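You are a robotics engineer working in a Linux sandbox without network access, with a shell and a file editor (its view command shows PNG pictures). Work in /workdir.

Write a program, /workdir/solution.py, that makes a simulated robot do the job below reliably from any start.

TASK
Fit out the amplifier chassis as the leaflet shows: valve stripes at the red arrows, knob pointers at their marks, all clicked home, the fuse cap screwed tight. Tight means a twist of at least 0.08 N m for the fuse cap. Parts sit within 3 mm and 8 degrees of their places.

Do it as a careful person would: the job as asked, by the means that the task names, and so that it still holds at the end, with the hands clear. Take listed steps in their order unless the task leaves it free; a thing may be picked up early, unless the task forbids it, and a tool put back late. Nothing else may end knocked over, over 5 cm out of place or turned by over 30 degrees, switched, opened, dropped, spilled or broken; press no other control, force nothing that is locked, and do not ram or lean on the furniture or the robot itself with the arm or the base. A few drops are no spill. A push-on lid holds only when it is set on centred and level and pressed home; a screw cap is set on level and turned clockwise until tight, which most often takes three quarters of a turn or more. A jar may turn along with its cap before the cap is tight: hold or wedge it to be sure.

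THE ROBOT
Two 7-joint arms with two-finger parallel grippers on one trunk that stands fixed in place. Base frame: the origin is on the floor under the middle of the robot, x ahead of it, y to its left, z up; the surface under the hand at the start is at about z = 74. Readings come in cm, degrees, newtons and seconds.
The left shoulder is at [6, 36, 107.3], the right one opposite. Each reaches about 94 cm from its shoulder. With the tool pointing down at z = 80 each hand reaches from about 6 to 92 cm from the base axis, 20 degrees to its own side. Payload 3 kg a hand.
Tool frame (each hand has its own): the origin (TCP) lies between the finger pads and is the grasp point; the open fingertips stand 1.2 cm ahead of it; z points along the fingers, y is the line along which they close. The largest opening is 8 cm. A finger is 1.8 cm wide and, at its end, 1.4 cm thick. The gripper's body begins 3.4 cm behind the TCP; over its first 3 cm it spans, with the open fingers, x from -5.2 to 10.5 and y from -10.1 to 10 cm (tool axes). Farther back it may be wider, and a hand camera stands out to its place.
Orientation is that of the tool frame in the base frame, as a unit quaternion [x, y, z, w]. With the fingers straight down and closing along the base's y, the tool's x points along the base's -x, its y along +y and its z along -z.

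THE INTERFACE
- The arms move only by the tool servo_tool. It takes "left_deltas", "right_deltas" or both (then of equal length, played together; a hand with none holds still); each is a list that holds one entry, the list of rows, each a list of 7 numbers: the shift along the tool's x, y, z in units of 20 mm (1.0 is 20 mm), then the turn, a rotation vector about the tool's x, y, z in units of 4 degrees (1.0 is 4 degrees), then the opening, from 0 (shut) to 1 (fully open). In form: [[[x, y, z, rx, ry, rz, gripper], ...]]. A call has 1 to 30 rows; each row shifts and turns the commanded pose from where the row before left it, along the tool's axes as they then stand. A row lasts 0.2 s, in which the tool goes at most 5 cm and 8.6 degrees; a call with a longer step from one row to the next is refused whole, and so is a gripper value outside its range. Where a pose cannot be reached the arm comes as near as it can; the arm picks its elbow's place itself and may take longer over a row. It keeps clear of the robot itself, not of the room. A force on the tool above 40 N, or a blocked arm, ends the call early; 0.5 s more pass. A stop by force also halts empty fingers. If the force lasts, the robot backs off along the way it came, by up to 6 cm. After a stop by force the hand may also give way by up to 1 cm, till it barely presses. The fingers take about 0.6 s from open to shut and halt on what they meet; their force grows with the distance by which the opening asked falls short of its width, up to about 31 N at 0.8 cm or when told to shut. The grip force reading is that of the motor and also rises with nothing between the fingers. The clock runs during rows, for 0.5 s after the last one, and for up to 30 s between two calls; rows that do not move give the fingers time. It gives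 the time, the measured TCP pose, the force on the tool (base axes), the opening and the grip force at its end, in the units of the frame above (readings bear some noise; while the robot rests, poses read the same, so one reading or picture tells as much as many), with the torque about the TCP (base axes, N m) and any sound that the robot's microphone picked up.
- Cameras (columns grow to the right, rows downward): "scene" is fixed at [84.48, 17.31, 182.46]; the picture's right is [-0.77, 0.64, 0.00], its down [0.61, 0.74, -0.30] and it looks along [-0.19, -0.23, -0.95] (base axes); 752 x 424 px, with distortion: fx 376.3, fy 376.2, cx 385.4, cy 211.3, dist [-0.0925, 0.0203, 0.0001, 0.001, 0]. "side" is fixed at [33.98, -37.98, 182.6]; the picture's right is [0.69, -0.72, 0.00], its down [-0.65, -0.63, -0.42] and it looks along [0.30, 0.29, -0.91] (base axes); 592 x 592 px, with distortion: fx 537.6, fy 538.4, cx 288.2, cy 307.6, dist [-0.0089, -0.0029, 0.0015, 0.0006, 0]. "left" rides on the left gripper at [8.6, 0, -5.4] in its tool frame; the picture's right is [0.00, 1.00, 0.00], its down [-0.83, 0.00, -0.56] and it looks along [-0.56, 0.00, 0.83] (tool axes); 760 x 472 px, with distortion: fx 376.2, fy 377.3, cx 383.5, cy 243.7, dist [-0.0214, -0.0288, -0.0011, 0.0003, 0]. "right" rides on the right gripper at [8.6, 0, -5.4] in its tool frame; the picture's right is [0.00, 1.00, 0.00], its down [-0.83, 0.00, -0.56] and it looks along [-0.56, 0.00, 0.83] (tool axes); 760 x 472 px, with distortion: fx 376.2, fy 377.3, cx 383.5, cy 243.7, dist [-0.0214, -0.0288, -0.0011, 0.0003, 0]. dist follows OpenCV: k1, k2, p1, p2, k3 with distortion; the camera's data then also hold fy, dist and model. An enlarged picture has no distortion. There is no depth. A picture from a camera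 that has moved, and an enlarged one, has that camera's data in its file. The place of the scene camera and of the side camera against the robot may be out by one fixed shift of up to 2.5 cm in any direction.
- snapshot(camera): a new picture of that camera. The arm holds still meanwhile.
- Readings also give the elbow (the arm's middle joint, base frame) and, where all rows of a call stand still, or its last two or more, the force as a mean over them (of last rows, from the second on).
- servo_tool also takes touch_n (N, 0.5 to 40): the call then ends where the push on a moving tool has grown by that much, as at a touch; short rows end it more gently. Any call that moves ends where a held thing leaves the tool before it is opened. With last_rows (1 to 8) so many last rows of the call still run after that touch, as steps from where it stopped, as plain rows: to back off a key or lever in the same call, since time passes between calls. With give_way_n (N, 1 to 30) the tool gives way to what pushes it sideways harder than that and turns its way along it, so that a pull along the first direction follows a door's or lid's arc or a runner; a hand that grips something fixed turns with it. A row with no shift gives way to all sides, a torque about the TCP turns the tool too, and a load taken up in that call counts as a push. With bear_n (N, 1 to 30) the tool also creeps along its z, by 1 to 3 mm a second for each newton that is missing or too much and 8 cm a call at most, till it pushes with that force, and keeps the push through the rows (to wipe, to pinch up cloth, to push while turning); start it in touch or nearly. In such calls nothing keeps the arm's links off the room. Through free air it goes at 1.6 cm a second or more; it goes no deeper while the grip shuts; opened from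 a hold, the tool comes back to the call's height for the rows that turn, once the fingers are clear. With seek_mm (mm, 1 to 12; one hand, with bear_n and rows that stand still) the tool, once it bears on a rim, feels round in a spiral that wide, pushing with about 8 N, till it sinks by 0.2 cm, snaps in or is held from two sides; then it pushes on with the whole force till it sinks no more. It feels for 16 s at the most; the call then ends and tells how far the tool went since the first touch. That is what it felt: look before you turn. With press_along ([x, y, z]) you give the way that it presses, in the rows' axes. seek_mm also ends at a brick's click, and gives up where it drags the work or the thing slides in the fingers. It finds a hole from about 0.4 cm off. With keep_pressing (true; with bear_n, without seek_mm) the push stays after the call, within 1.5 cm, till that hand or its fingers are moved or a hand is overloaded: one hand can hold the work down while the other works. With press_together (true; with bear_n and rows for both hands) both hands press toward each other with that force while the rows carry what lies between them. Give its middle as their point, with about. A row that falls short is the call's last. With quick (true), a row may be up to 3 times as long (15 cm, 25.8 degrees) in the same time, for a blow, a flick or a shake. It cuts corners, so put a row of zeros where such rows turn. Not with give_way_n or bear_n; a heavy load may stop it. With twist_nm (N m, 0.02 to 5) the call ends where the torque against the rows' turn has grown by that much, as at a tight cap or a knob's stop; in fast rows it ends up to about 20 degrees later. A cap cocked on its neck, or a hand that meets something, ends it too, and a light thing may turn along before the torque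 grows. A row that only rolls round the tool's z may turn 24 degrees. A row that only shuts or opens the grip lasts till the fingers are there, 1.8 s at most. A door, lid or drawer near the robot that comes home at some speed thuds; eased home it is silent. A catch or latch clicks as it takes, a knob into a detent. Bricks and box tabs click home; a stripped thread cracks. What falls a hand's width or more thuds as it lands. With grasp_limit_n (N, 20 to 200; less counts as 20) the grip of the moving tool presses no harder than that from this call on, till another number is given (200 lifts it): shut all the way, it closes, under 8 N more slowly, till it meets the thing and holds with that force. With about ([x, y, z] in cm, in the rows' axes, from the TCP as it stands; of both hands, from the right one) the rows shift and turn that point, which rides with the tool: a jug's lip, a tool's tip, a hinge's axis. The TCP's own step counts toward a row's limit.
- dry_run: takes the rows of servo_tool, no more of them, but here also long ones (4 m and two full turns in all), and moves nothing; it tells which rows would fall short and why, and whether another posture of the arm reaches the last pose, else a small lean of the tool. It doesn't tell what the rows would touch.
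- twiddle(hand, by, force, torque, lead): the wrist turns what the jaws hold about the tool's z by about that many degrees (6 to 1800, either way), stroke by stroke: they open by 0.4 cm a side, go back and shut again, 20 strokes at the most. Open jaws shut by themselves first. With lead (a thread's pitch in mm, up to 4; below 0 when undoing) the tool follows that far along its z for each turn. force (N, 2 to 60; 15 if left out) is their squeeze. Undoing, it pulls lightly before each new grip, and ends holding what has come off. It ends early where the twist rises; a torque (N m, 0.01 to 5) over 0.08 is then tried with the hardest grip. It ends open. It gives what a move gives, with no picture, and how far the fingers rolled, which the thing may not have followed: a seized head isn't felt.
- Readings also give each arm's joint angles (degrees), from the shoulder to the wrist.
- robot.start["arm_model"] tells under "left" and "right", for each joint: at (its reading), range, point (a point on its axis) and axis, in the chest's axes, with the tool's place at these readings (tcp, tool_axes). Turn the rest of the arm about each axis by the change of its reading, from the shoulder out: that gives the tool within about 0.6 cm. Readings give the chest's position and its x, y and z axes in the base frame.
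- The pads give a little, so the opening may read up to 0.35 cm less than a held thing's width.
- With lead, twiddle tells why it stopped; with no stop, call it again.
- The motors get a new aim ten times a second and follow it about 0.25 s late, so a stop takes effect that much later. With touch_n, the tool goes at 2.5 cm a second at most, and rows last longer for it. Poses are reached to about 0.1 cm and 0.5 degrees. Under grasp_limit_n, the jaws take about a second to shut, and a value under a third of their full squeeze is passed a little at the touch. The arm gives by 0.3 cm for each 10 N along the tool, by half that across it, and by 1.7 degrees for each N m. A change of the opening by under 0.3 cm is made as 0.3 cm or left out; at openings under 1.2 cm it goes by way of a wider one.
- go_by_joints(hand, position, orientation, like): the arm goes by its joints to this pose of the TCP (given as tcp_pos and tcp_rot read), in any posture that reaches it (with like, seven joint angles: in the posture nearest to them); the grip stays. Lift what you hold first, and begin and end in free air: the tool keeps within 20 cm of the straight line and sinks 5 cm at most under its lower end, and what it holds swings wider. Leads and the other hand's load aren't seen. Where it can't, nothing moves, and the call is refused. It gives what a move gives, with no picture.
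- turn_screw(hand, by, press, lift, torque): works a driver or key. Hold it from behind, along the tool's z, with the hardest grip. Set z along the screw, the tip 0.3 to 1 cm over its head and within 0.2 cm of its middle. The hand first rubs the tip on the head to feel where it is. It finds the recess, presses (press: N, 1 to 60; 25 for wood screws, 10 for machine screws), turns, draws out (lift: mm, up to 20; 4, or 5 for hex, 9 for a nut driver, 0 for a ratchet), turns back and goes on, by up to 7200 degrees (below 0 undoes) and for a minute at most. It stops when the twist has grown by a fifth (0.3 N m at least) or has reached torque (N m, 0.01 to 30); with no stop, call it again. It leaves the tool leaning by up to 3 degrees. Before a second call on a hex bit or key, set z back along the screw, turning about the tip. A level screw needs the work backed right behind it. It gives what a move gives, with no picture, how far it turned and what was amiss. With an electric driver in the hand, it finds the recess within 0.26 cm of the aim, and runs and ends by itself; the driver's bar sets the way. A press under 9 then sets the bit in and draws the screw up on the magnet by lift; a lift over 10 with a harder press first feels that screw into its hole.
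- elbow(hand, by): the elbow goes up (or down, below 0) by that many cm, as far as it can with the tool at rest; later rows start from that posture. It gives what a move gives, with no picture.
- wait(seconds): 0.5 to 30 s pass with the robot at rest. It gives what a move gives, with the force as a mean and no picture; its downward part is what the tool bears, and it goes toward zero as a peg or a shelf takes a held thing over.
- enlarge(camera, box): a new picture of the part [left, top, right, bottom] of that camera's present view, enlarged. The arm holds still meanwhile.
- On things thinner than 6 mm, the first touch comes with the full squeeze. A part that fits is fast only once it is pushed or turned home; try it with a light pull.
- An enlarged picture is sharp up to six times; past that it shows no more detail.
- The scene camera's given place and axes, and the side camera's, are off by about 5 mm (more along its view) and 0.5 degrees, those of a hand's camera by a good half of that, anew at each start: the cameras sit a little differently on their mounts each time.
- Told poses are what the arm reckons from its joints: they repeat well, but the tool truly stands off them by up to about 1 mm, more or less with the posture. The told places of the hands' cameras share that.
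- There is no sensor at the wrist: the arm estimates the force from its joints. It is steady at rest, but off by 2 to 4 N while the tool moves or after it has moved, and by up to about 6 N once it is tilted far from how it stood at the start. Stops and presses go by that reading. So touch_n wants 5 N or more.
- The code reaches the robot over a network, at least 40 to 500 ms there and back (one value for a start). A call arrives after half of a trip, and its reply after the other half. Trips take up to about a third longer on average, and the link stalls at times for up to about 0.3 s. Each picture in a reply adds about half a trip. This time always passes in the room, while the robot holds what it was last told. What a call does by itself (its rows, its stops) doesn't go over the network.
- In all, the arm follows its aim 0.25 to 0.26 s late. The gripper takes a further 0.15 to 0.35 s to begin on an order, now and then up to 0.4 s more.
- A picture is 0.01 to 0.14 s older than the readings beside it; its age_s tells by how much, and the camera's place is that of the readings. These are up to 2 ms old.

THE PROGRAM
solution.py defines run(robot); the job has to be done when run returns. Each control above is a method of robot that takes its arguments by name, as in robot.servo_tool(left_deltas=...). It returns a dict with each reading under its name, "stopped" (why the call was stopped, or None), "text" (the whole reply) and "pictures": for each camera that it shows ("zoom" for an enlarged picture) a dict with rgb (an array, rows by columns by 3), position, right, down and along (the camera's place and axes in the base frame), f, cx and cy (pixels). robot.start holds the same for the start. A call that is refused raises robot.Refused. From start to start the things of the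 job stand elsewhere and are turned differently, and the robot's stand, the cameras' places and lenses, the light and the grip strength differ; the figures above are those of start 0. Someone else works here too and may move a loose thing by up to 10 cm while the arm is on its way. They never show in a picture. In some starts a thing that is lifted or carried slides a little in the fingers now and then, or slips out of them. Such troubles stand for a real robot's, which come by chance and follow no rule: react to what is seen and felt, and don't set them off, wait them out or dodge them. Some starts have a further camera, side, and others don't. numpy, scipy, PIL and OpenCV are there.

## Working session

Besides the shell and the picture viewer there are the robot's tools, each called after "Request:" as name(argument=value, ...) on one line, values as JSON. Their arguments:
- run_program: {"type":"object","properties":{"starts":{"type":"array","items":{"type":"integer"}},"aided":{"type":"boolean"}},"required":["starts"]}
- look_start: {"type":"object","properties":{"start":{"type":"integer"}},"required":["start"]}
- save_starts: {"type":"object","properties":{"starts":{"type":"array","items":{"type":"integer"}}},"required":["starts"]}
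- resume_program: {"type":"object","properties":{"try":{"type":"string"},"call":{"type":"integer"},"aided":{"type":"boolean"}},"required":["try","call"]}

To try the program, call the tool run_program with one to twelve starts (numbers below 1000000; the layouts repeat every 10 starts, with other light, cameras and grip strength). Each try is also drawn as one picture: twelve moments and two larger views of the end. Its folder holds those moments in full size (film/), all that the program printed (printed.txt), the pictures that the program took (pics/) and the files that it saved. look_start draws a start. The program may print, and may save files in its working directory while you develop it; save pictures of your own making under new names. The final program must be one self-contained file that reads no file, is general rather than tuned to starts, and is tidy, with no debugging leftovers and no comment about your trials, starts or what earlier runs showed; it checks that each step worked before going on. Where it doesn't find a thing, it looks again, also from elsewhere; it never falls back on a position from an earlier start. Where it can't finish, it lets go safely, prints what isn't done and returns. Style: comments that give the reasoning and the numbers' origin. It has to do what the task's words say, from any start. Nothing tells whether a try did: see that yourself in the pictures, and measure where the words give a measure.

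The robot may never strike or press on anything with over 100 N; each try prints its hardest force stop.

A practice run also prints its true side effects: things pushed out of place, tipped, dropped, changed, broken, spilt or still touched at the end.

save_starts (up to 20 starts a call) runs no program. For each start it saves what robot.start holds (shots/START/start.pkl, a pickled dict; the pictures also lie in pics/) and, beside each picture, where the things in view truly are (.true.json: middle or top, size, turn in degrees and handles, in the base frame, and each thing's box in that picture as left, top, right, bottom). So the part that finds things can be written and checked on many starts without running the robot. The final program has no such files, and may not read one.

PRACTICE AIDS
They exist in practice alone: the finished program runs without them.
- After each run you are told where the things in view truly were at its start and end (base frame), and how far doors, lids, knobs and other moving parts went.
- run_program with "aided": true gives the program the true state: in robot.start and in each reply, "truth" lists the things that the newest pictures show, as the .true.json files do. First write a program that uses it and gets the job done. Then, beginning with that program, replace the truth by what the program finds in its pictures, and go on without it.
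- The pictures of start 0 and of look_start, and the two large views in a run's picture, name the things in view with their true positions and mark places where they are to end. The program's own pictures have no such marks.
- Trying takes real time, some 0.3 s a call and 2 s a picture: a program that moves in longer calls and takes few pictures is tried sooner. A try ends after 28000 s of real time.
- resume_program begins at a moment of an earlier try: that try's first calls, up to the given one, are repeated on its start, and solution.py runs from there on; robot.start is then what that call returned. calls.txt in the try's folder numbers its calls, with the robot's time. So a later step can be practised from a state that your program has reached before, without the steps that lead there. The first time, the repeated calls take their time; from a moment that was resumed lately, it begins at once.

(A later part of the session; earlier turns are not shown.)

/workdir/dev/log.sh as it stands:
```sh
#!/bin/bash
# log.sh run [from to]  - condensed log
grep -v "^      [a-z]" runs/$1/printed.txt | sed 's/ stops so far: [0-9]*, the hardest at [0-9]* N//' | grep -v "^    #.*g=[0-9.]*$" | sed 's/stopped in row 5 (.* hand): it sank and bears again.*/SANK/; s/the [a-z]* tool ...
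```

Request:
run_program(starts=[10,11,12,13,14,15,16,17,18,19], aided=true)

```text
start 10: the simulator could not run this start; take another

start 11: the simulator could not run this start; take another

start 12: the simulator could not run this start; take another

start 13: the program ran to its end; ended at 3385 s after 1156 calls; force stops 2, the hardest at 40 N; side effects: none; picture: runs/016_start13/film.png
truly, at the start (base frame, cm): amplifier chassis middle [76.5, -1.0, 80.1], turned -90.0 degrees; glass fuse middle [76.0, -40.0, 76.4], turned -90.0 degrees; small valve middle [76.0, 36.0, 78.1], turned -90.0 degrees; screening can middle [80.9, -26.2, 76.2], turned -21.0 degrees; small valve middle [76.0, 29.0, 78.1], turned -90.0 degrees; screening can middle [86.5, -31.0, 78.0], turned -90.0 degrees; small valve middle [80.2, 24.5, 75.8], turned 89.0 degrees; screening can middle [86.5, -38.0, 78.0], turned -90.0 degrees; output valve middle [85.0, 29.0, 79.7], turned -65.0 degrees; output valve middle [89.8, 23.1, 76.3], turned -87.0 degrees; rectifier valve middle [85.0, 36.0, 78.9], turned -55.0 degrees; filter capacitor middle [73.3, -23.5, 76.5], turned 49.0 degrees; filter capacitor middle [67.4, -24.1, 76.5], turned -5.0 degrees; red pointer knob middle [68.9, -36.7, 75.7], turned 161.0 degrees; blue pointer knob middle [67.0, 22.0, 75.7], turned -115.0 degrees; green pointer knob middle [65.3, 39.3, 75.7], turned -107.0 degrees
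truly, at the end (base frame, cm): amplifier chassis middle [76.7, -1.1, 80.1], turned -90.0 degrees; glass fuse middle [69.1, -14.6, 81.0], turned -86.0 degrees; small valve middle [74.9, 11.5, 82.4], turned 63.0 degrees; screening can middle [74.9, -0.5, 82.7], turned -155.0 degrees; small valve middle [74.9, 5.5, 82.5], turned -80.0 degrees; screening can middle [74.9, 11.5, 82.7], turned -38.0 degrees; small valve middle [74.9, -0.5, 82.5], turned -165.0 degrees; screening can middle [74.9, 5.5, 82.7], turned -60.0 degrees; output valve middle [82.3, 11.4, 84.3], turned -91.0 degrees; output valve middle [96.8, 23.1, 75.6], turned 176.0 degrees; rectifier valve middle [82.3, -1.6, 83.5], turned -90.0 degrees; filter capacitor middle [74.9, -13.4, 82.3], turned 80.0 degrees; filter capacitor middle [74.8, -6.9, 82.3], turned -57.0 degrees; red pointer knob middle [69.4, 12.0, 80.6], turned -96.0 degrees; blue pointer knob middle [69.4, 6.7, 80.6], turned -94.0 degrees; green pointer knob middle [69.4, 1.4, 80.6], turned -89.0 degrees
se moved [-0. -0. -0.]  | truth output valve [96.8, 23.1, 75.6] tilt 91 yaw 176.0
Trouble: the output valve can't be taken.
    #1137 t=3341 l  p=[89.04, 27.65, 91.32] F=[0.1, 0.4, 0.1] o=3.09 g=0.1 stops so far: 2, the hardest at 40 N
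    #1139 t=3347 l  p=[85.79, 16.81, 94.5] F=[0.4, 0.2, -1.0] o=3.09 g=0.0 stops so far: 2, the hardest at 40 N
  study #1136-1140 output valve views 2 score 0.82 [96.93 23.18 75.68] tilt 91.6/-93 spin -4.3 marked False moved [ 0.04  0.01 -0.01]  | truth output valve [96.8, 23.1, 75.6] tilt 91 yaw 176.0
Trouble: the output valve can't be taken.
    #1141 t=3351 l  p=[88.23, 20.81, 91.28] F=[-0.5, 0.9, 0.7] o=3.09 g=0.1 stops so far: 2, the hardest at 40 N
    #1143 t=3356 l  p=[89.22, 30.88, 89.96] F=[-0.2, 0.1, 2.3] o=3.09 g=0.1 stops so far: 2, the hardest at 40 N
  study #1140-1144 output valve views 2 score 0.82 [96.87 23.19 75.7 ] tilt 91.3/-93 spin -4.2 marked False moved [-0.05  0.01  0.02]  | truth output valve [96.8, 23.1, 75.6] tilt 91 yaw 176.0
Trouble: the output valve can't be taken.
    #1145 t=3360 l  p=[89.06, 27.62, 91.36] F=[0.0, 0.3, 0.1] o=3.09 g=0.0 stops so far: 2, the hardest at 40 N
    #1147 t=3366 l  p=[85.77, 16.72, 94.45] F=[0.9, 1.9, -0.3] o=3.09 g=0.1 stops so far: 2, the hardest at 40 N
  study #1144-1148 output valve views 2 score 0.82 [96.91 23.19 75.69] tilt 91.5/-93 spin -4.3 marked False moved [ 0.04 -0.   -0.01]  | truth output valve [96.8, 23.1, 75.6] tilt 91 yaw 176.0
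Trouble: the output valve can't be taken.
    #1149 t=3369 l  p=[88.24, 20.93, 91.33] F=[-1.4, 0.0, -0.5] o=3.09 g=0.0 stops so far: 2, the hardest at 40 N
    #1151 t=3375 l  p=[89.15, 30.87, 90.02] F=[2.1, -0.4, 1.8] o=3.09 g=0.1 stops so far: 2, the hardest at 40 N
  study #1148-1152 output valve views 2 score 0.82 [96.87 23.18 75.7 ] tilt 91.3/-93 spin -4.3 marked False moved [-0.04 -0.01  0.01]  | truth output valve [96.8, 23.1, 75.6] tilt 91 yaw 176.0
Trouble: the output valve can't be taken.
    #1153 t=3379 l  p=[89.1, 27.64, 91.23] F=[-0.1, 0.9, -0.5] o=3.09 g=0.1 stops so far: 2, the hardest at 40 N
    #1155 t=3385 l  p=[85.71, 16.71, 94.5] F=[0.3, 0.5, -0.2] o=3.09 g=0.1 stops so far: 2, the hardest at 40 N
  study #1152-1156 output valve views 2 score 0.83 [96.91 23.18 75.68] tilt 91.5/-93 spin -4.5 marked False moved [ 0.04  0.   -0.02]  | truth output valve [96.8, 23.1, 75.6] tilt 91 yaw 176.0
Trouble: the output valve can't be taken.
ABORTED
RESULT +-++++++++-++-++++ troubles 23 t=3385 real=3378 calls=1156

start 14: the simulator could not run this start; take another

start 15: the program ran to its end; ended at 1975 s after 735 calls; force stops 1, the hardest at 40 N; side effects: none; picture: runs/016_start15/film.png
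truly, at the start (base frame, cm): amplifier chassis middle [71.5, 9.0, 80.1], turned -90.0 degrees; glass fuse middle [71.0, -30.0, 76.4], turned -90.0 degrees; small valve middle [71.0, 46.0, 78.1], turned -90.0 degrees; screening can middle [81.5, -14.0, 78.0], turned -90.0 degrees; small valve middle [71.0, 39.0, 78.1], turned -90.0 degrees; screening can middle [81.5, -21.0, 78.0], turned -90.0 degrees; small valve middle [70.5, 27.1, 75.8], turned -158.0 degrees; screening can middle [81.5, -28.0, 78.0], turned -90.0 degrees; output valve middle [80.0, 39.0, 79.7], turned -65.0 degrees; output valve middle [85.0, 33.0, 76.3], turned -91.0 degrees; rectifier valve middle [80.0, 46.0, 78.9], turned -55.0 degrees; filter capacitor middle [69.5, -42.7, 75.8], turned 86.0 degrees; filter capacitor middle [70.3, -15.0, 76.5], turned 4.0 degrees; red pointer knob middle [63.0, -24.4, 75.7], turned -154.0 degrees; blue pointer knob middle [59.5, 31.9, 75.7], turned 30.0 degrees; green pointer knob middle [56.9, 51.4, 75.7], turned 76.0 degrees
truly, at the end (base frame, cm): amplifier chassis middle [71.5, 9.0, 80.1], turned -90.0 degrees; glass fuse middle [72.0, -30.3, 76.3], turned -118.0 degrees; small valve middle [69.8, 21.4, 82.5], turned 159.0 degrees; screening can middle [69.7, 9.5, 82.7], turned -87.0 degrees; small valve middle [69.7, 15.4, 82.4], turned 40.0 degrees; screening can middle [69.7, 15.5, 82.7], turned -98.0 degrees; small valve middle [69.8, 9.5, 82.5], turned -163.0 degrees; screening can middle [69.7, 21.5, 82.7], turned 85.0 degrees; output valve middle [77.2, 21.4, 84.3], turned -90.0 degrees; output valve middle [77.2, 14.9, 84.3], turned -91.0 degrees; rectifier valve middle [77.2, 8.4, 83.5], turned -90.0 degrees; filter capacitor middle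 [69.7, -3.5, 82.3], turned -83.0 degrees; filter capacitor middle [69.8, 3.2, 82.3], turned -167.0 degrees; red pointer knob middle [63.0, -24.4, 75.7], turned -154.0 degrees; blue pointer knob middle [59.5, 31.9, 75.7], turned 30.0 degrees; green pointer knob middle [57.0, 51.4, 75.7], turned 76.0 degrees
 t=1935 r  p=[70.14, -31.32, 90.99] F=[-2.2, 0.9, -0.5] o=2.6 g=0.1 stops so far: 1, the hardest at 40 N
    #720 t=1942 r  p=[73.08, -30.2, 90.96] F=[-2.9, 1.0, -0.3] o=2.6 g=0.0 stops so far: 1, the hardest at 40 N
  study #717-721 fuse views 2 score 0.52 [ 71.2  -29.56  77.48] tilt 20.4/19 spin 17.4 marked False moved [ 0.01  0.07 -0.1 ]  | truth glass fuse [72.0, -30.3, 76.3] tilt 90 yaw -118.0
    #722 t=1949 r  p=[71.66, -29.51, 82.87] F=[-3.7, 1.6, 0.1] o=2.6 g=0.0 stops so far: 1, the hardest at 40 N
    #723 t=1950 r  p=[71.62, -29.53, 82.36] F=[-3.1, 0.9, 0.8] o=2.6 g=0.1 stops so far: 1, the hardest at 40 N
    #724 t=1951 r  p=[71.65, -29.52, 81.9] F=[-1.8, 1.0, 1.2] o=2.6 g=0.0 stops so far: 1, the hardest at 40 N
    #725 t=1954 r {'touch_n': 7.0} p=[71.6, -29.53, 78.93] F=[-3.2, 1.4, 0.9] o=2.6 g=0.1 stops so far: 1, the hardest at 40 N
    #726 t=1955 r  p=[71.6, -29.54, 78.91] F=[-2.9, 1.1, 0.3] o=0.0 g=33.3 stops so far: 1, the hardest at 40 N
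    #727 t=1957 r  p=[71.59, -29.54, 78.91] F=[-3.0, 1.1, 0.2] o=2.6 g=0.0 stops so far: 1, the hardest at 40 N
Trouble: the fuse isn't between the fingers as it should be.
    #728 t=1962 r  p=[67.17, -36.54, 104.52] F=[-2.0, 1.8, -0.3] o=2.6 g=0.1 stops so far: 1, the hardest at 40 N
    #730 t=1967 r  p=[73.43, -29.39, 105.58] F=[-3.1, 0.9, 0.3] o=2.6 g=0.0 stops so far: 1, the hardest at 40 N
    #732 t=1970 r  p=[59.82, -29.5, 103.36] F=[-2.0, 1.1, 1.2] o=2.6 g=0.1 stops so far: 1, the hardest at 40 N
    #734 t=1975 r  p=[65.5, -23.8, 104.48] F=[-3.3, 0.0, 1.1] o=2.6 g=0.1 stops so far: 1, the hardest at 40 N
found 18 #735 t=1975 real=2343 chassis [71.47  8.92 79.29] tilt 0.0/112 spin -0.0 holders 3
      white knob [57.83 43.1  75.69] tilt 0.0/-164 spin 0.0 
      yellow knob [ 64.54 -11.96  75.69] tilt 0.0/-159 spin -2.6 
      blue knob [59.41 31.81 75.7 ] tilt 0.0/-174 spin 0.3 | truth blue pointer knob [59.5, 31.9, 75.7] tilt 0 yaw 30.0
      green knob [56.83 51.29 75.7 ] tilt 0.0/-109 spin 0.0 | truth green pointer knob [57.0, 51.4, 75.7] tilt 0 yaw 76.0
      fuse cap [ 63.67 -32.26  75.87] tilt 0.0/59 spin 0.0 
      red knob [ 63.   -24.5   75.69] tilt 0.0/-67 spin 0.0 | truth red pointer knob [63.0, -24.4, 75.7] tilt 0 yaw -154.0
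      fuse [ 71.93 -30.36  76.24] tilt 91.2/-28 spin 64.1 | truth glass fuse [72.0, -30.3, 76.3] tilt 90 yaw -118.0
SEAT FAILED 11
=== 12 fuse cap #735 t=1975 real=2343
SEAT FAILED 12
ABORTED
RESULT +++++++++++------- troubles 10 t=1975 real=2343 calls=735

start 16: the simulator could not run this start; take another

start 17: the simulator could not run this start; take another

start 18: the simulator could not run this start; take another

start 19: the simulator could not run this start; take another
```

```bash
cd /workdir; ls -d runs/016* ; for d in runs/016*; do echo $d $(ls $d | wc -l) $(wc -l < $d/printed.txt 2>/dev/null); done; df -h /workdir | tail -1; du -sh runs; free -m
```

```text
runs/016_start10
runs/016_start11
runs/016_start12
runs/016_start13
runs/016_start14
runs/016_start15
runs/016_start16
runs/016_start17
runs/016_start18
runs/016_start19
runs/016_start10 3 8
runs/016_start11 3 12
runs/016_start12 3 8
runs/016_start13 67 760
runs/016_start14 3 10
runs/016_start15 61 683
runs/016_start16 3 10
runs/016_start17 3 10
runs/016_start18 3 8
runs/016_start19 3 10
/dev/vda        252G  2.9G   79G   4% /
1.3G	runs
               total        used        free      shared  buff/cache   available
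Mem:            3984         333        3614          13         261        3651
Swap:              0           0           0
```

```bash
cd /workdir && W=200 dev/log.sh 016_start13 0 330 | head -120
```

```text
 chassis #23 n 308 (([0.05, 0.02, 0.01]), 0.88)
 chassis #23 n 364 (([0. , 0. , 0.01]), 0.88)
 chassis #23 n 384 (([-0.01, 0.01, -0. ]), 0.88)
 chassis #23 n 356 (([ 0.01, 0.03, -0.02]), 0.87)
 chassis #23 n 417 (([-0.03, 0. , 0.01]), 0.87)
 chassis #23 n 331 (([ 0.02, 0.01, -0. ]), 0.89)
 chassis #23 n 384 (([-0.03, -0.01, 0.01]), 0.88)
 chassis #23 n 235 (([-0. , -0.03, -0.01]), 0.89)
 unwind #78 left [-130.1, 26.5, 120.6, 134.6, -24.5, 60.6, -39.1]
found 18 #86 t=205 real=1095 chassis [76.57 -1. 79.42] tilt 0.1/117 spin 0.1 holders 3
=== 0 output valve #86 t=205 real=1095
 study #86-91 output valve views 2 score 0.64 [85.07 28.99 79.92] tilt 0.0/106 spin -154.1 marked True moved [ 0.02 -0.01 0. ] | [85.0, 29.0, 79.7] tilt 0 yaw -65.0
 move #91 left cost 2.9 lean 15/15 w 2.8 op 4.8 from [85.07 28.99 83.07] to [82.15 11.52 87.56] SEAT
 hover #94 score 0.61 shift [ 0.01 -0.02 -0.01]
 gripped #97 o=2.73 hold [ 0.79 -0. 3.05]
 held #100 score 0.62 shift [0.01 0.02 0.02] turn [-0.1 -0. 0. ] wide 0.63 [-0. 0.02 0.08] [-0.6 -0.6 0.2] at [82.01 11.57 86.55] | [82.0, 11.5, 86.4] tilt 1 yaw -91.0
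 chassis #100 n 52 (([ 0.06, -0.01, 0.01]), 0.88)
 #102 t=282 l {'touch_n': 33.0} p=[82.25, 11.49, 87.56] F=[-6.1, 4.0, 20.4] o=2.73 g=36.6 heard: snap
 press #102 ok True above -0.04 off [0.04 0. ]
 study #105-107 output valve views 2 score 0.80 [82.23 11.49 84.41] tilt 0.0/-14 spin 178.9 marked True moved [-0.05 -0.02 0.02] off seat [ 0.08 -0.02 -0.01] | [82.2, 11.4, 84.3] tilt 1 yaw -91.0
=== 1 output valve #107 t=292 real=1151
 study #107-111 output valve views 2 score 0.78 [89.58 23.13 76.47] tilt 92.0/-87 spin 2.7 moved [-0.32 -0.05 0.02] | [89.5, 23.1, 76.3] tilt 92 yaw -166.0
 move #111 left cost 71.5 lean 17/3 w 2.8 op 3.6 from [89.08 23.05 78.14] to [52.09 -0.05 77.45] 
 hover #113 score 0.60 shift [-0.02 0.09 -0. ]
Trouble: the output valve isn't between the fingers as it should be.
found 18 #126 t=346 real=1192 chassis [76.57 -1. 79.42] tilt 0.1/117 spin 0.1 holders 3
 study #126-130 output valve views 2 score 0.74 [91.76 23.25 76.47] tilt 92.1/-89 spin 0.4 moved [-0.07 0.03 0.02] | [91.7, 23.2, 76.3] tilt 92 yaw -1.0
 move #130 left cost 75.1 lean 23/3 w 2.8 op 3.6 from [91.07 23.18 78.08] to [52. -0.1 77.45] 
 hover #132 score 0.59 shift [ 0.02 0.05 -0. ]
Trouble: the output valve isn't between the fingers as it should be.
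found 17 #144 t=396 real=1232 chassis [76.57 -1. 79.42] tilt 0.1/117 spin 0.1 holders 3
Trouble: no output valve is to be seen.
 unwind #199 right [99.1, 38.8, -112.1, 132.7, 37.4, 67.6, 26.1]
found 18 #207 t=542 real=1345 chassis [76.57 -1. 79.42] tilt 0.1/117 spin 0.1 holders 3
 study #207-213 output valve views 2 score 0.82 [96.88 23.19 75.7 ] tilt 91.3/-93 spin -3.7 moved [-0.09 0.01 0.05] | [96.8, 23.1, 75.6] tilt 91 yaw 176.0
Trouble: the output valve can't be taken.
 study #213-217 output valve views 2 score 0.78 [96.9 23.18 75.69] tilt 91.4/-93 spin -3.8 moved [ 0.02 -0. -0.01] | [96.8, 23.1, 75.6] tilt 91 yaw 176.0
Trouble: the output valve can't be taken.
 study #217-220 output valve views 2 score 0.83 [96.89 23.17 75.68] tilt 91.3/-93 spin -3.7 moved [-0.01 -0.01 -0.01] | [96.8, 23.1, 75.6] tilt 91 yaw 176.0
Trouble: the output valve can't be taken.
 study #220-224 output valve views 2 score 0.79 [96.9 23.16 75.69] tilt 91.3/-93 spin -4.0 moved [ 0.01 -0.01 0.01] | [96.8, 23.1, 75.6] tilt 91 yaw 176.0
Trouble: the output valve can't be taken.
 study #224-227 output valve views 2 score 0.81 [96.89 23.16 75.7 ] tilt 91.3/-93 spin -3.8 moved [-0.01 -0. 0.01] | [96.8, 23.1, 75.6] tilt 91 yaw 176.0
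Trouble: the output valve can't be taken.
 study #227-231 output valve views 2 score 0.79 [96.89 23.18 75.7 ] tilt 91.3/-94 spin -4.0 moved [ 0. 0.02 -0. ] | [96.8, 23.1, 75.6] tilt 91 yaw 176.0
Trouble: the output valve can't be taken.
 study #231-234 output valve views 2 score 0.83 [96.88 23.17 75.7 ] tilt 91.4/-93 spin -3.8 moved [-0.01 -0.01 0. ] | [96.8, 23.1, 75.6] tilt 91 yaw 176.0
Trouble: the output valve can't be taken.
SEAT FAILED 1
=== 2 rectifier valve #234 t=638 real=1398
 study #234-238 rectifier valve views 2 score 0.87 [85.08 35.97 79.11] tilt 0.0/115 spin -144.9 marked True moved [-0.01 -0.02 0. ] | [85.0, 36.0, 78.9] tilt 0 yaw -55.0
 move #238 left cost 6.4 lean 15/15 w 2.8 op 4.8 from [85.08 35.97 81.46] to [82.17 -1.49 85.98] SEAT
 hover #240 score 0.72 shift [-0.07 0.02 -0.01]
 gripped #243 o=2.71 hold [ 0.61 -0. 2.23]
 held #246 score 0.71 shift [0.02 0.02 0.02] turn [ 0. -0. -0.] wide 0.72 [-0.01 0.03 0.08] [ 0.2 -0. -0. ] at [81.99 -1.39 85.88] | [82.0, -1.5, 85.7] tilt 0 yaw -90.0
 chassis #246 n 53 (([ 0.03, -0. , 0. ]), 0.85)
 #248 t=679 l {'touch_n': 33.0} p=[82.27, -1.56, 85.92] F=[-6.0, 2.4, 22.8] o=2.71 g=36.1 heard: snap
 press #248 ok True above -0.05 off [ 0.06 -0.03]
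 study #251-257 rectifier valve views 2 score 0.68 [82.23 -1.55 83.62] tilt 0.0/-21 spin 179.2 marked True moved [-0.04 -0.01 0.04] off seat [ 0.06 -0.06 -0. ] | [82.2, -1.6, 83.5] tilt 1 yaw -90.0
=== 3 small valve #257 t=704 real=1449
 study #257-263 small valve views 2 score 0.90 [76.05 36.04 78.27] tilt 0.0/-78 spin -3.1 moved [0.01 0.04 0. ] | [76.0, 36.0, 78.1] tilt 0 yaw -90.0
 move #263 left cost 1.5 lean 7/7 w 2.0 op 4.0 from [76.05 36.04 79.92] to [74.76 11.5 84.26] SEAT
 hover #266 score 0.88 shift [ 0.03 -0.06 -0. ]
 gripped #269 o=1.95 hold [-0.22 0. 1.62]
 held #273 score 0.89 shift [0.01 0.01 0.02] turn [ 0. -0. 0.] wide 0.93 [0.19 0.02 0.1 ] [-1. 0.5 -0.1] at [74.92 11.42 84.31] | [74.9, 11.4, 84.2] tilt 1 yaw 63.0
 chassis #273 n 88 (([ 0.04, 0.07, -0.03]), 0.87)
 #275 t=766 l {'touch_n': 33.0} p=[74.73, 11.55, 84.16] F=[-7.2, 4.9, 23.3] o=1.93 g=35.7 heard: snap
 press #275 ok True above -0.06 off [-0.03 -0.02]
 study #278-280 small valve views 2 score 0.91 [74.78 11.56 82.6 ] tilt 0.0/152 spin 150.4 moved [0.03 0.01 0.09] off seat [ 0.02 0.06 -0.01] | [74.7, 11.5, 82.4] tilt 0 yaw 64.0
=== 4 small valve #280 t=778 real=1505
 study #280-285 small valve views 2 score 0.89 [76.07 29. 78.27] tilt 0.0/82 spin 0.0 moved [-0. 0.02 0. ] | [76.0, 29.0, 78.1] tilt 0 yaw -90.0
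 move #285 left cost 1.0 lean 0/0 w 2.0 op 4.0 from [76.07 29. 79.12] to [74.76 5.5 83.47] SEAT
 hover #287 score 0.91 shift [ 0.04 0.13 -0. ]
 gripped #290 o=1.95 hold [-0.01 0. 0.83]
 held #293 score 0.90 shift [0.03 0.03 0.05] turn [-0. -0.1 0. ] wide 0.89 [0.13 0.04 0.07] [ 0.4 0.3 -0. ] at [74.8 5.48 84.39] | [74.7, 5.3, 84.3] tilt 0 yaw -80.0
 chassis #293 n 122 (([ 0.02, 0.02, -0.02]), 0.85)
 #295 t=816 l {'touch_n': 33.0} p=[74.76, 5.59, 83.39] F=[-13.5, 7.0, 26.3] o=1.95 g=35.9 heard: snap
 press #295 ok True above -0.08 off [0.01 0.08]
 study #298-300 small valve views 2 score 0.92 [74.84 5.42 82.61] tilt 0.0/-37 spin 10.3 moved [ 0.05 -0.18 0.1 ] off seat [ 0.07 -0.08 -0. ] | [74.8, 5.4, 82.5] tilt 1 yaw -80.0
=== 5 small valve #300 t=828 real=1549
 study #300-305 small valve views 2 score 0.92 [80.01 24.58 75.93] tilt 89.7/-91 spin -1.4 moved [-0.24 0.05 0.03] | [79.9, 24.5, 75.8] tilt 90 yaw 179.0
 move #305 left cost 38.8 lean 0/10 w 5.7 op 7.7 from [80.01 24.58 76.53] to [50.09 0.05 75.7 ] 
 hover #307 score 0.80 shift [ 0.01 -0.01 0.01]
 gripped #310 o=5.59 hold [0.01 0. 0.54]
 held #313 score 0.83 shift [0.01 0. 0.01] turn [ 0. -0. 0.] wide 0.85 [ 0.27 0.04 -0.15] [ 0.1 0. -0.4] at [49.99 -0.01 76.49] | [49.9, -0.1, 76.4] tilt 90 yaw -149.0
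 #314 t=876 l {'touch_n': 5.0} p=[50.2, 0.07, 75.63] F=[0.2, 1.0, 1.7] o=5.59 g=35.9 TOUCH
 study #316-321 small valve views 2 score 0.93 [50.33 0.16 75.11] tilt 89.5/-60 spin 29.9 moved [0.24 0.14 0.01] | [50.2, 0.0, 75.0] tilt 90 yaw 30.0
 move #321 right cost 14.9 lean 29/60 w 2.0 op 4.0 from [50.56 -0.25 75.85] to [54.75 -1.11 77.45] 
 hover #326 score 0.88 shift [-0.08 -0.06 0. ]
 gripped #329 o=1.91 hold [-0.01 0. 0.88]
```

```bash
cd /workdir && ls -la runs/016_start10 runs/016_start11; cat runs/016_start10/printed.txt | cut -c1-200; echo; cat runs/016_start11/printed.txt | cut -c1-200; tail -3 runs/016_start11/calls.txt | cut -c1-200; ls runs/016_start11/pics | wc -l; ls -la --time-style=full-iso runs/016_start1*/printed.txt
```

```text
runs/016_start10:
total 128
drwxr-xr-x  4 agent agent   4096 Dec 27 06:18 .
drwxr-xr-x 39 agent agent   4096 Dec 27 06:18 ..
drwxr-xr-x  2 agent agent   4096 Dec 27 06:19 .link
drwxr-xr-x  2 agent agent   4096 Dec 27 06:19 pics
-rw-r--r--  1 agent agent    447 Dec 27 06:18 printed.txt
-rw-r--r--  1 agent agent 107959 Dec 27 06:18 solution.py

runs/016_start11:
total 128
drwxr-xr-x  4 agent agent   4096 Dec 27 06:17 .
drwxr-xr-x 39 agent agent   4096 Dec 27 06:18 ..
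drwxr-xr-x  2 agent agent   4096 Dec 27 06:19 .link
drwxr-xr-x  2 agent agent   4096 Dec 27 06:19 pics
-rw-r--r--  1 agent agent   1008 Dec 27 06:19 printed.txt
-rw-r--r--  1 agent agent 107959 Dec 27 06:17 solution.py
  chassis #22 n 310 (array([0.02, 0.  , 0.  ]), 0.89)
  chassis #22 n 357 (array([-0.  ,  0.02, -0.  ]), 0.89)
  chassis #22 n 378 (array([-0.01, -0.  , -0.  ]), 0.89)
  chassis #22 n 366 (array([0.01, 0.  , 0.  ]), 0.87)
  chassis #22 n 414 (array([-0.02,  0.01,  0.  ]), 0.84)
  chassis #22 n 302 (array([ 0.  , -0.01,  0.  ]), 0.89)
  chassis #22 n 354 (array([-0.01, -0.03, -0.01]), 0.87)
  chassis #22 n 241 (array([0.02, 0.02, 0.02]), 0.87)

  chassis #21 n 316 (array([0.08, 0.13, 0.02]), 0.87)
  chassis #21 n 363 (array([-0.03,  0.  , -0.01]), 0.88)
  chassis #21 n 390 (array([-0.01,  0.  ,  0.01]), 0.88)
  chassis #21 n 379 (array([-0.16,  0.02, -0.01]), 0.87)
  chassis #21 n 420 (array([ 0.01, -0.04, -0.02]), 0.86)
  chassis #21 n 317 (array([0.03, 0.  , 0.  ]), 0.89)
  chassis #21 n 342 (array([-0.  ,  0.02,  0.  ]), 0.89)
  chassis #21 n 232 (array([ 0.03, -0.03,  0.01]), 0.89)
  unwind #41 right [98.9, 19.0, -101.3, 123.7, 20.0, 60.5, 32.0]
    #43 t=96 r {'hand': 'right', 'position': [38.01, -48.01, 107.31], 'orientation': [0.0, 1.0, 0.0, 0.0], 'like': [3.6, -25.7, 4.5, 149.0, 2.4, 56.6, 6.5]} p=[38.04, -48.02, 107.32] F=[-1.3, 0.8, -1.
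  unwind #74 left [-64.4, 17.7, 85.0, 117.7, -19.0, 60.5, -30.4]
    #76 t=161 l {'hand': 'left', 'position': [38.01, 47.99, 107.31], 'orientation': [0.0, 1.0, 0.0, 0.0], 'like': [21.2, -6.4, 5.3, 120.3, 0.6, 66.1, 26.2]} p=[38.02, 48.05, 107.31] F=[1.6, -1.2, 0.8]
86
-rw-r--r-- 1 agent agent   447 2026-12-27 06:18:42.861359191 +0000 runs/016_start10/printed.txt
-rw-r--r-- 1 agent agent  1008 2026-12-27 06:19:08.357360266 +0000 runs/016_start11/printed.txt
-rw-r--r-- 1 agent agent   456 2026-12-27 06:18:42.993359196 +0000 runs/016_start12/printed.txt
-rw-r--r-- 1 agent agent 87469 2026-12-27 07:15:01.685501704 +0000 runs/016_start13/printed.txt
-rw-r--r-- 1 agent agent   747 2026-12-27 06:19:52.905362145 +0000 runs/016_start14/printed.txt
-rw-r--r-- 1 agent agent 78518 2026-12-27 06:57:46.481458041 +0000 runs/016_start15/printed.txt
-rw-r--r-- 1 agent agent   728 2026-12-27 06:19:12.345360434 +0000 runs/016_start16/printed.txt
-rw-r--r-- 1 agent agent   728 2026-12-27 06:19:14.401360521 +0000 runs/016_start17/printed.txt
-rw-r--r-- 1 agent agent   453 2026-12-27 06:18:40.765359102 +0000 runs/016_start18/printed.txt
-rw-r--r-- 1 agent agent   727 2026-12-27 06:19:13.849360498 +0000 runs/016_start19/printed.txttail: cannot open 'runs/016_start11/calls.txt' for reading: No such file or directory
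```

```bash
cd /workdir && grep -h "real=" runs/016_start15/printed.txt | cut -c1-100 | head -30; grep -h "real=" runs/015_start7/printed.txt | cut -c1-100 | head -4; cat dev/data.py; cat dev/plan_t.py | head -50; ls runs/016_start10/.link
```

```text
found 18 #83 t=188 real=1087 chassis [71.47  8.92 79.29] tilt 0.0/112 spin -0.0 holders 3
=== 0 output valve #83 t=188 real=1087
=== 1 output valve #104 t=272 real=1142
=== 2 rectifier valve #164 t=448 real=1284
=== 3 small valve #184 t=504 real=1330
=== 4 small valve #205 t=563 real=1379
=== 5 small valve #226 t=621 real=1428
=== 6 screening can #288 t=797 real=1567
=== 7 screening can #329 t=934 real=1667
=== 8 screening can #354 t=1018 real=1735
=== 9 filter capacitor #382 t=1111 real=1797
=== 10 filter capacitor #425 t=1233 real=1880
=== 11 fuse #483 t=1399 real=1995
found 18 #573 t=1582 real=2130 chassis [71.47  8.92 79.29] tilt 0.0/112 spin -0.0 holders 3
found 18 #592 t=1627 real=2155 chassis [71.47  8.92 79.29] tilt 0.0/112 spin -0.0 holders 3
found 18 #611 t=1672 real=2180 chassis [71.47  8.92 79.29] tilt 0.0/112 spin -0.0 holders 3
found 18 #630 t=1716 real=2206 chassis [71.47  8.92 79.29] tilt 0.0/112 spin -0.0 holders 3
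found 18 #651 t=1769 real=2233 chassis [71.47  8.92 79.29] tilt 0.0/112 spin -0.0 holders 3
found 18 #670 t=1814 real=2258 chassis [71.47  8.92 79.29] tilt 0.0/112 spin -0.0 holders 3
found 18 #689 t=1859 real=2281 chassis [71.47  8.92 79.29] tilt 0.0/112 spin -0.0 holders 3
found 18 #708 t=1903 real=2302 chassis [71.47  8.92 79.29] tilt 0.0/112 spin -0.0 holders 3
found 18 #735 t=1975 real=2343 chassis [71.47  8.92 79.29] tilt 0.0/112 spin -0.0 holders 3
=== 12 fuse cap #735 t=1975 real=2343
RESULT +++++++++++------- troubles 10 t=1975 real=2343 calls=735
found 18 #85 t=184 real=136 chassis [ 71.49 -10.88  79.33] tilt 0.1/103 spin 0.3 holders 3
=== 0 output valve #85 t=184 real=136
=== 1 output valve #104 t=255 real=180
=== 2 rectifier valve #126 t=309 real=218
import pickle,glob,json,cv2,numpy as np
RUNS={int(d.split('start')[1]):d for d in sorted(glob.glob('/workdir/runs/01[34]_start*'))}
def load(s):
    d=RUNS[s]; M=pickle.load(open(d+'/meta.pkl','rb')); fs=sorted(glob.glob(d+'/pics/*zoom.png'))
    assert len(fs)==len(M['meta'])
    for m,f in zip(M['meta'],fs):
        j=json.load(open(f[:-4]+'.json')); j['rgb']=cv2.imread(f)[:,:,::-1].copy(); m['pic']=j; m['file']=f
    T={}
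    for t in M['truth']+[t for m in M['meta'] for t in (m['truth'] or [])]: T.setdefault((t['name'],round(t['centre'][0]/2),round(t['centre'][1]/2)),t)
    return M['meta'],list(T.values())
exec(open("/workdir/dev/env.py").read())
import pickle
np.set_printoptions(precision=1,suppress=True,linewidth=200)
KINDS={q.kind.name:q.kind for q in SEATS}
class R: start=pickle.load(open(sorted(glob.glob('/workdir/shots/*/start.pkl'))[0],'rb'))
def world(s):
    ch,F,ground,fixed,bare,H,leaf=pickle.load(open(f'/workdir/dev/world{s}.pkl','rb'))
    B=Bench(ch); B.ground,B.fixed,B.bare,B.leaflet=ground,fixed,bare,leaf; B.holders=[(HOLDERS[i],p) for i,p in H]
    B.parts=[Part(KINDS[n],p) for n,p in F]; return B
def simulate(B,rng,verbose=True):
    arms=[Arm(R,'left'),Arm(R,'right')]; out=[]
    for p in B.parts:
        p.pose=p.pose@frame(yawed(rng.uniform(0,360))); p.marked=p.tilt<45
    for seat in SEATS:
        line=seat.kind.name[:8]+':'
        for hop in range(5):
            P=min((Planner(B,arms,p,seat) for p in B.parts if p.kind is seat.kind and not p.seat),key=lambda P:P.taking.min()+DETOUR*(P.part.tilt>6))
            m=P.best()
            if m is None: line+=f' FAIL {P.part.place-place_of(B.chassis)} tilt {P.part.tilt:.0f} take {P.taking.min():.1f} seat {P.seating.min():.1f}'; P.part.pose=seat.pose(B.chassis); P.part.seat=seat; break
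            p=P.part; lean=lambda T:angle_between(axis_of(T),-UP)
            p.pose=m.end@np.linalg.inv(m.start)@p.pose; p.marked=p.tilt<45
            line+=f' {m.arm.side[0]}{lean(m.start):.0f}/{lean(m.end):.0f}'+('E' if m.width>4 else '')+('s' if m.opening-m.width<0.9 else '')+f'({m.cost:.0f})'+('_' if p.tilt>45 else '')
            if m.seat: p.seat=seat; p.pose=seat.pose(B.chassis); break
        out.append(line)
    return out
if __name__=='__main__':
  for s in map(int,sys.argv[1:]):
    t0=time.time(); B=world(s); have=[p.kind for p in B.parts]
    if len(have)<18: print('start',s,'incomplete'); continue
    print('start',s,' | '.join(simulate(B,np.random.default_rng(s))),round(time.time()-t0),flush=True)
answer0
answer1
answer10
answer11
answer12
answer13
answer14
answer15
answer16
answer17
answer18
answer19
answer2
answer20
answer21
answer22
answer23
answer24
answer25
answer26
answer27
answer28
answer29
answer3
answer30
answer31
answer32
answer33
answer34
answer35
answer36
answer37
answer38
answer39
answer4
answer40
answer41
answer42
answer43
answer44
answer45
answer46
answer47
answer48
answer49
answer5
answer50
answer51
answer52
answer53
answer54
answer55
answer56
answer57
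answer58
answer59
answer6
answer60
answer61
answer62
answer63
answer64
answer65
answer66
answer67
answer68
answer69
answer7
answer70
answer71
answer72
answer73
answer74
answer75
answer76
answer77
answer78
answer79
answer8
answer80
answer81
answer82
answer83
answer9
call1
call10
call11
call12
call13
call14
call15
call16
call17
call18
call19
call2
call20
call21
call22
call23
call24
call25
call26
call27
call28
call29
call3
call30
call31
call32
call33
call34
call35
call36
call37
call38
call39
call4
call40
call41
call42
call43
call44
call45
call46
call47
call48
call49
call5
call50
call51
call52
call53
call54
call55
call56
call57
call58
call59
call6
call60
call61
call62
call63
call64
call65
call66
call67
call68
call69
call7
call70
call71
call72
call73
call74
call75
call76
call77
call78
call79
call8
call80
call81
call82
call83
call9
pid
up
```

```bash
cd /workdir && W=190 dev/log.sh 016_start15 520 735 | grep -v "^ chassis" | head -90
```

```text
 #520 t=1476 r {'touch_n': 7.0} p=[64.23, -4.47, 84.87] F=[-2.0, 1.8, 1.0] o=0.49 g=42.6 TOUCH
 press #520 ok False above 1.95 off [-0.02 0.07]
 #523 t=1481 r {'touch_n': 7.0} p=[64.22, -4.41, 84.85] F=[-1.7, 1.0, 0.7] o=0.49 g=43.2 TOUCH
 press #523 ok False above 1.93 off [0.06 0.01]
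 #526 t=1486 r {'touch_n': 7.0} p=[63.98, -4.31, 84.85] F=[-3.0, 1.7, 1.2] o=0.49 g=43.2 TOUCH
 press #526 ok False above 1.93 off [-0.04 0.06]
 #529 t=1491 r {'touch_n': 7.0} p=[63.87, -4.43, 84.81] F=[-2.3, 1.8, 1.2] o=0.49 g=43.0 TOUCH
 press #529 ok False above 1.89 off [-0.01 -0.01]
 #533 t=1499 r {'touch_n': 7.0} p=[63.51, -4.14, 83.47] F=[-2.2, 1.3, -0.1] o=0.49 g=42.9 TOUCH
 press #533 ok False above 0.55 off [-0.29 0.4 ]
 #536 t=1505 r {'touch_n': 7.0} p=[63.79, -4.64, 84.82] F=[-1.7, 1.8, 2.0] o=0.49 g=42.8 TOUCH
 press #536 ok False above 1.90 off [-0.01 0.05]
 #539 t=1510 r {'touch_n': 7.0} p=[63.9, -4.82, 84.86] F=[-2.4, 1.4, 1.0] o=0.49 g=42.8 TOUCH
 press #539 ok False above 1.94 off [ 0.02 -0.01]
 #542 t=1515 r {'touch_n': 7.0} p=[64.07, -4.92, 84.85] F=[-2.2, 0.3, 0.8] o=0.49 g=42.9 TOUCH
 press #542 ok False above 1.93 off [ 0.05 -0.07]
 #545 t=1520 r {'touch_n': 7.0} p=[64.13, -4.84, 84.84] F=[-1.6, 0.5, 1.6] o=0.49 g=42.5 TOUCH
 press #545 ok False above 1.92 off [-0.03 -0.03]
 #548 t=1526 r {'touch_n': 7.0} p=[64.28, -4.7, 84.83] F=[-1.2, 0.5, 2.0] o=0.49 g=42.5 TOUCH
 press #548 ok False above 1.91 off [ 0.03 -0.01]
Trouble: the fuse didn't go into its seat.
 held #551 score 0.58 shift [-0.01 0.04 -0.01] turn [ 0. 0. -0.] wide 0.81 [-0.5 0.01 -0.34] [ 0.4 -10.6 -0.1] at [ 70.88 -30.08 77.91] | [70.6, -29.8, 78.1] tilt 20 yaw -95.0
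 #552 t=1535 r {'touch_n': 5.0} p=[70.99, -30.06, 79.26] F=[-1.8, 1.7, 0.4] o=0.49 g=42.6 TOUCH
 study #554-559 fuse views 2 score 0.66 [ 71.17 -29.69 77.55] tilt 17.4/8 spin 17.3 moved [0.29 0.39 0.2 ] | [72.0, -30.3, 76.3] tilt 90 yaw -118.0
 move #559 right cost 5.1 lean 17/0 w 0.6 op 2.6 from [ 71.59 -29.63 78.89] to [63.87 -4.57 82.4 ] SEAT
 hover #561 score 0.49 shift [ 0.02 -0.02 0. ]
Trouble: the fuse isn't between the fingers as it should be.
found 18 #573 t=1582 real=2130 chassis [71.47 8.92 79.29] tilt 0.0/112 spin -0.0 holders 3
 study #573-578 fuse views 2 score 0.68 [ 71.2 -29.64 77.53] tilt 17.9/12 spin 17.3 moved [0.04 0.04 0.02] | [72.0, -30.3, 76.3] tilt 90 yaw -118.0
 move #578 right cost 5.2 lean 18/0 w 0.6 op 2.6 from [ 71.62 -29.56 78.87] to [63.87 -4.57 82.4 ] SEAT
 hover #580 score 0.48 shift [-0.02 -0.02 -0. ]
Trouble: the fuse isn't between the fingers as it should be.
found 18 #592 t=1627 real=2155 chassis [71.47 8.92 79.29] tilt 0.0/112 spin -0.0 holders 3
 study #592-597 fuse views 2 score 0.66 [ 71.2 -29.65 77.53] tilt 18.0/10 spin 17.3 moved [0.04 0.02 0.02] | [72.0, -30.3, 76.3] tilt 90 yaw -118.0
 move #597 right cost 5.2 lean 18/0 w 0.6 op 2.6 from [ 71.63 -29.57 78.87] to [63.87 -4.57 82.4 ] SEAT
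 hover #599 score 0.52 shift [-0.01 -0.02 0. ]
Trouble: the fuse isn't between the fingers as it should be.
found 18 #611 t=1672 real=2180 chassis [71.47 8.92 79.29] tilt 0.0/112 spin -0.0 holders 3
 study #611-616 fuse views 2 score 0.67 [ 71.23 -29.64 77.52] tilt 18.8/10 spin 17.3 moved [0.07 0.02 0.01] | [72.0, -30.3, 76.3] tilt 90 yaw -118.0
 move #616 right cost 5.2 lean 19/0 w 0.6 op 2.6 from [ 71.67 -29.56 78.84] to [63.87 -4.57 82.4 ] SEAT
 hover #618 score 0.53 shift [-0.01 -0. 0. ]
Trouble: the fuse isn't between the fingers as it should be.
found 18 #630 t=1716 real=2206 chassis [71.47 8.92 79.29] tilt 0.0/112 spin -0.0 holders 3
 unwind #630 right [-100.8, -26.1, 107.1, 111.4, 21.3, 56.7, 42.9]
 study #630-637 fuse views 2 score 0.67 [ 71.24 -29.64 77.52] tilt 19.3/10 spin 17.4 moved [ 0.08 0.04 -0.07] | [72.0, -30.3, 76.3] tilt 90 yaw -118.0
 move #637 right cost 5.2 lean 19/0 w 0.6 op 2.6 from [ 71.69 -29.56 78.84] to [63.87 -4.57 82.4 ] SEAT
 hover #639 score 0.49 shift [-0.01 -0.02 -0. ]
Trouble: the fuse isn't between the fingers as it should be.
found 18 #651 t=1769 real=2233 chassis [71.47 8.92 79.29] tilt 0.0/112 spin -0.0 holders 3
 study #651-656 fuse views 2 score 0.66 [ 71.24 -29.64 77.53] tilt 19.2/9 spin 17.3 moved [ 0.05 0.01 -0.03] | [72.0, -30.3, 76.3] tilt 90 yaw -118.0
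 move #656 right cost 5.2 lean 19/0 w 0.6 op 2.6 from [ 71.69 -29.56 78.85] to [63.87 -4.57 82.4 ] SEAT
 hover #658 score 0.49 shift [-0.01 -0.03 -0. ]
Trouble: the fuse isn't between the fingers as it should be.
found 18 #670 t=1814 real=2258 chassis [71.47 8.92 79.29] tilt 0.0/112 spin -0.0 holders 3
 study #670-675 fuse views 2 score 0.65 [ 71.2 -29.65 77.54] tilt 18.3/8 spin 17.3 moved [ 0.01 0.04 -0.01] | [72.0, -30.3, 76.3] tilt 90 yaw -118.0
 move #675 right cost 5.2 lean 18/0 w 0.6 op 2.6 from [ 71.63 -29.59 78.86] to [63.87 -4.57 82.4 ] SEAT
 hover #677 score 0.53 shift [-0.01 -0.04 0. ]
Trouble: the fuse isn't between the fingers as it should be.
found 18 #689 t=1859 real=2281 chassis [71.47 8.92 79.29] tilt 0.0/112 spin -0.0 holders 3
 study #689-694 fuse views 2 score 0.67 [ 71.21 -29.65 77.52] tilt 19.3/8 spin 17.3 moved [ 0.04 0.02 -0.02] | [72.0, -30.3, 76.3] tilt 90 yaw -118.0
 move #694 right cost 5.2 lean 19/0 w 0.6 op 2.6 from [ 71.67 -29.59 78.85] to [63.87 -4.57 82.4 ] SEAT
 hover #696 score 0.53 shift [-0.02 -0.02 -0. ]
Trouble: the fuse isn't between the fingers as it should be.
found 18 #708 t=1903 real=2302 chassis [71.47 8.92 79.29] tilt 0.0/112 spin -0.0 holders 3
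 unwind #708 right [-101.1, -25.5, 107.6, 111.6, 20.6, 56.1, 43.5]
 study #708-715 fuse views 2 score 0.68 [ 71.19 -29.63 77.57] tilt 17.8/13 spin 17.3 moved [0.03 0.06 0.04] | [72.0, -30.3, 76.3] tilt 90 yaw -118.0
 move #715 right cost 5.2 lean 18/0 w 0.6 op 2.6 from [ 71.61 -29.54 78.9 ] to [63.87 -4.57 82.4 ] SEAT
 hover #717 score 0.44 shift [-0.01 -0.04 -0. ]
 study #717-721 fuse views 2 score 0.52 [ 71.2 -29.56 77.48] tilt 20.4/19 spin 17.4 moved [ 0.01 0.07 -0.1 ] | [72.0, -30.3, 76.3] tilt 90 yaw -118.0
Trouble: the fuse isn't between the fingers as it should be.
found 18 #735 t=1975 real=2343 chassis [71.47 8.92 79.29] tilt 0.0/112 spin -0.0 holders 3
SEAT FAILED 11
=== 12 fuse cap #735 t=1975 real=2343
SEAT FAILED 12
ABORTED
RESULT +++++++++++------- troubles 10 t=1975 real=2343 calls=735
```

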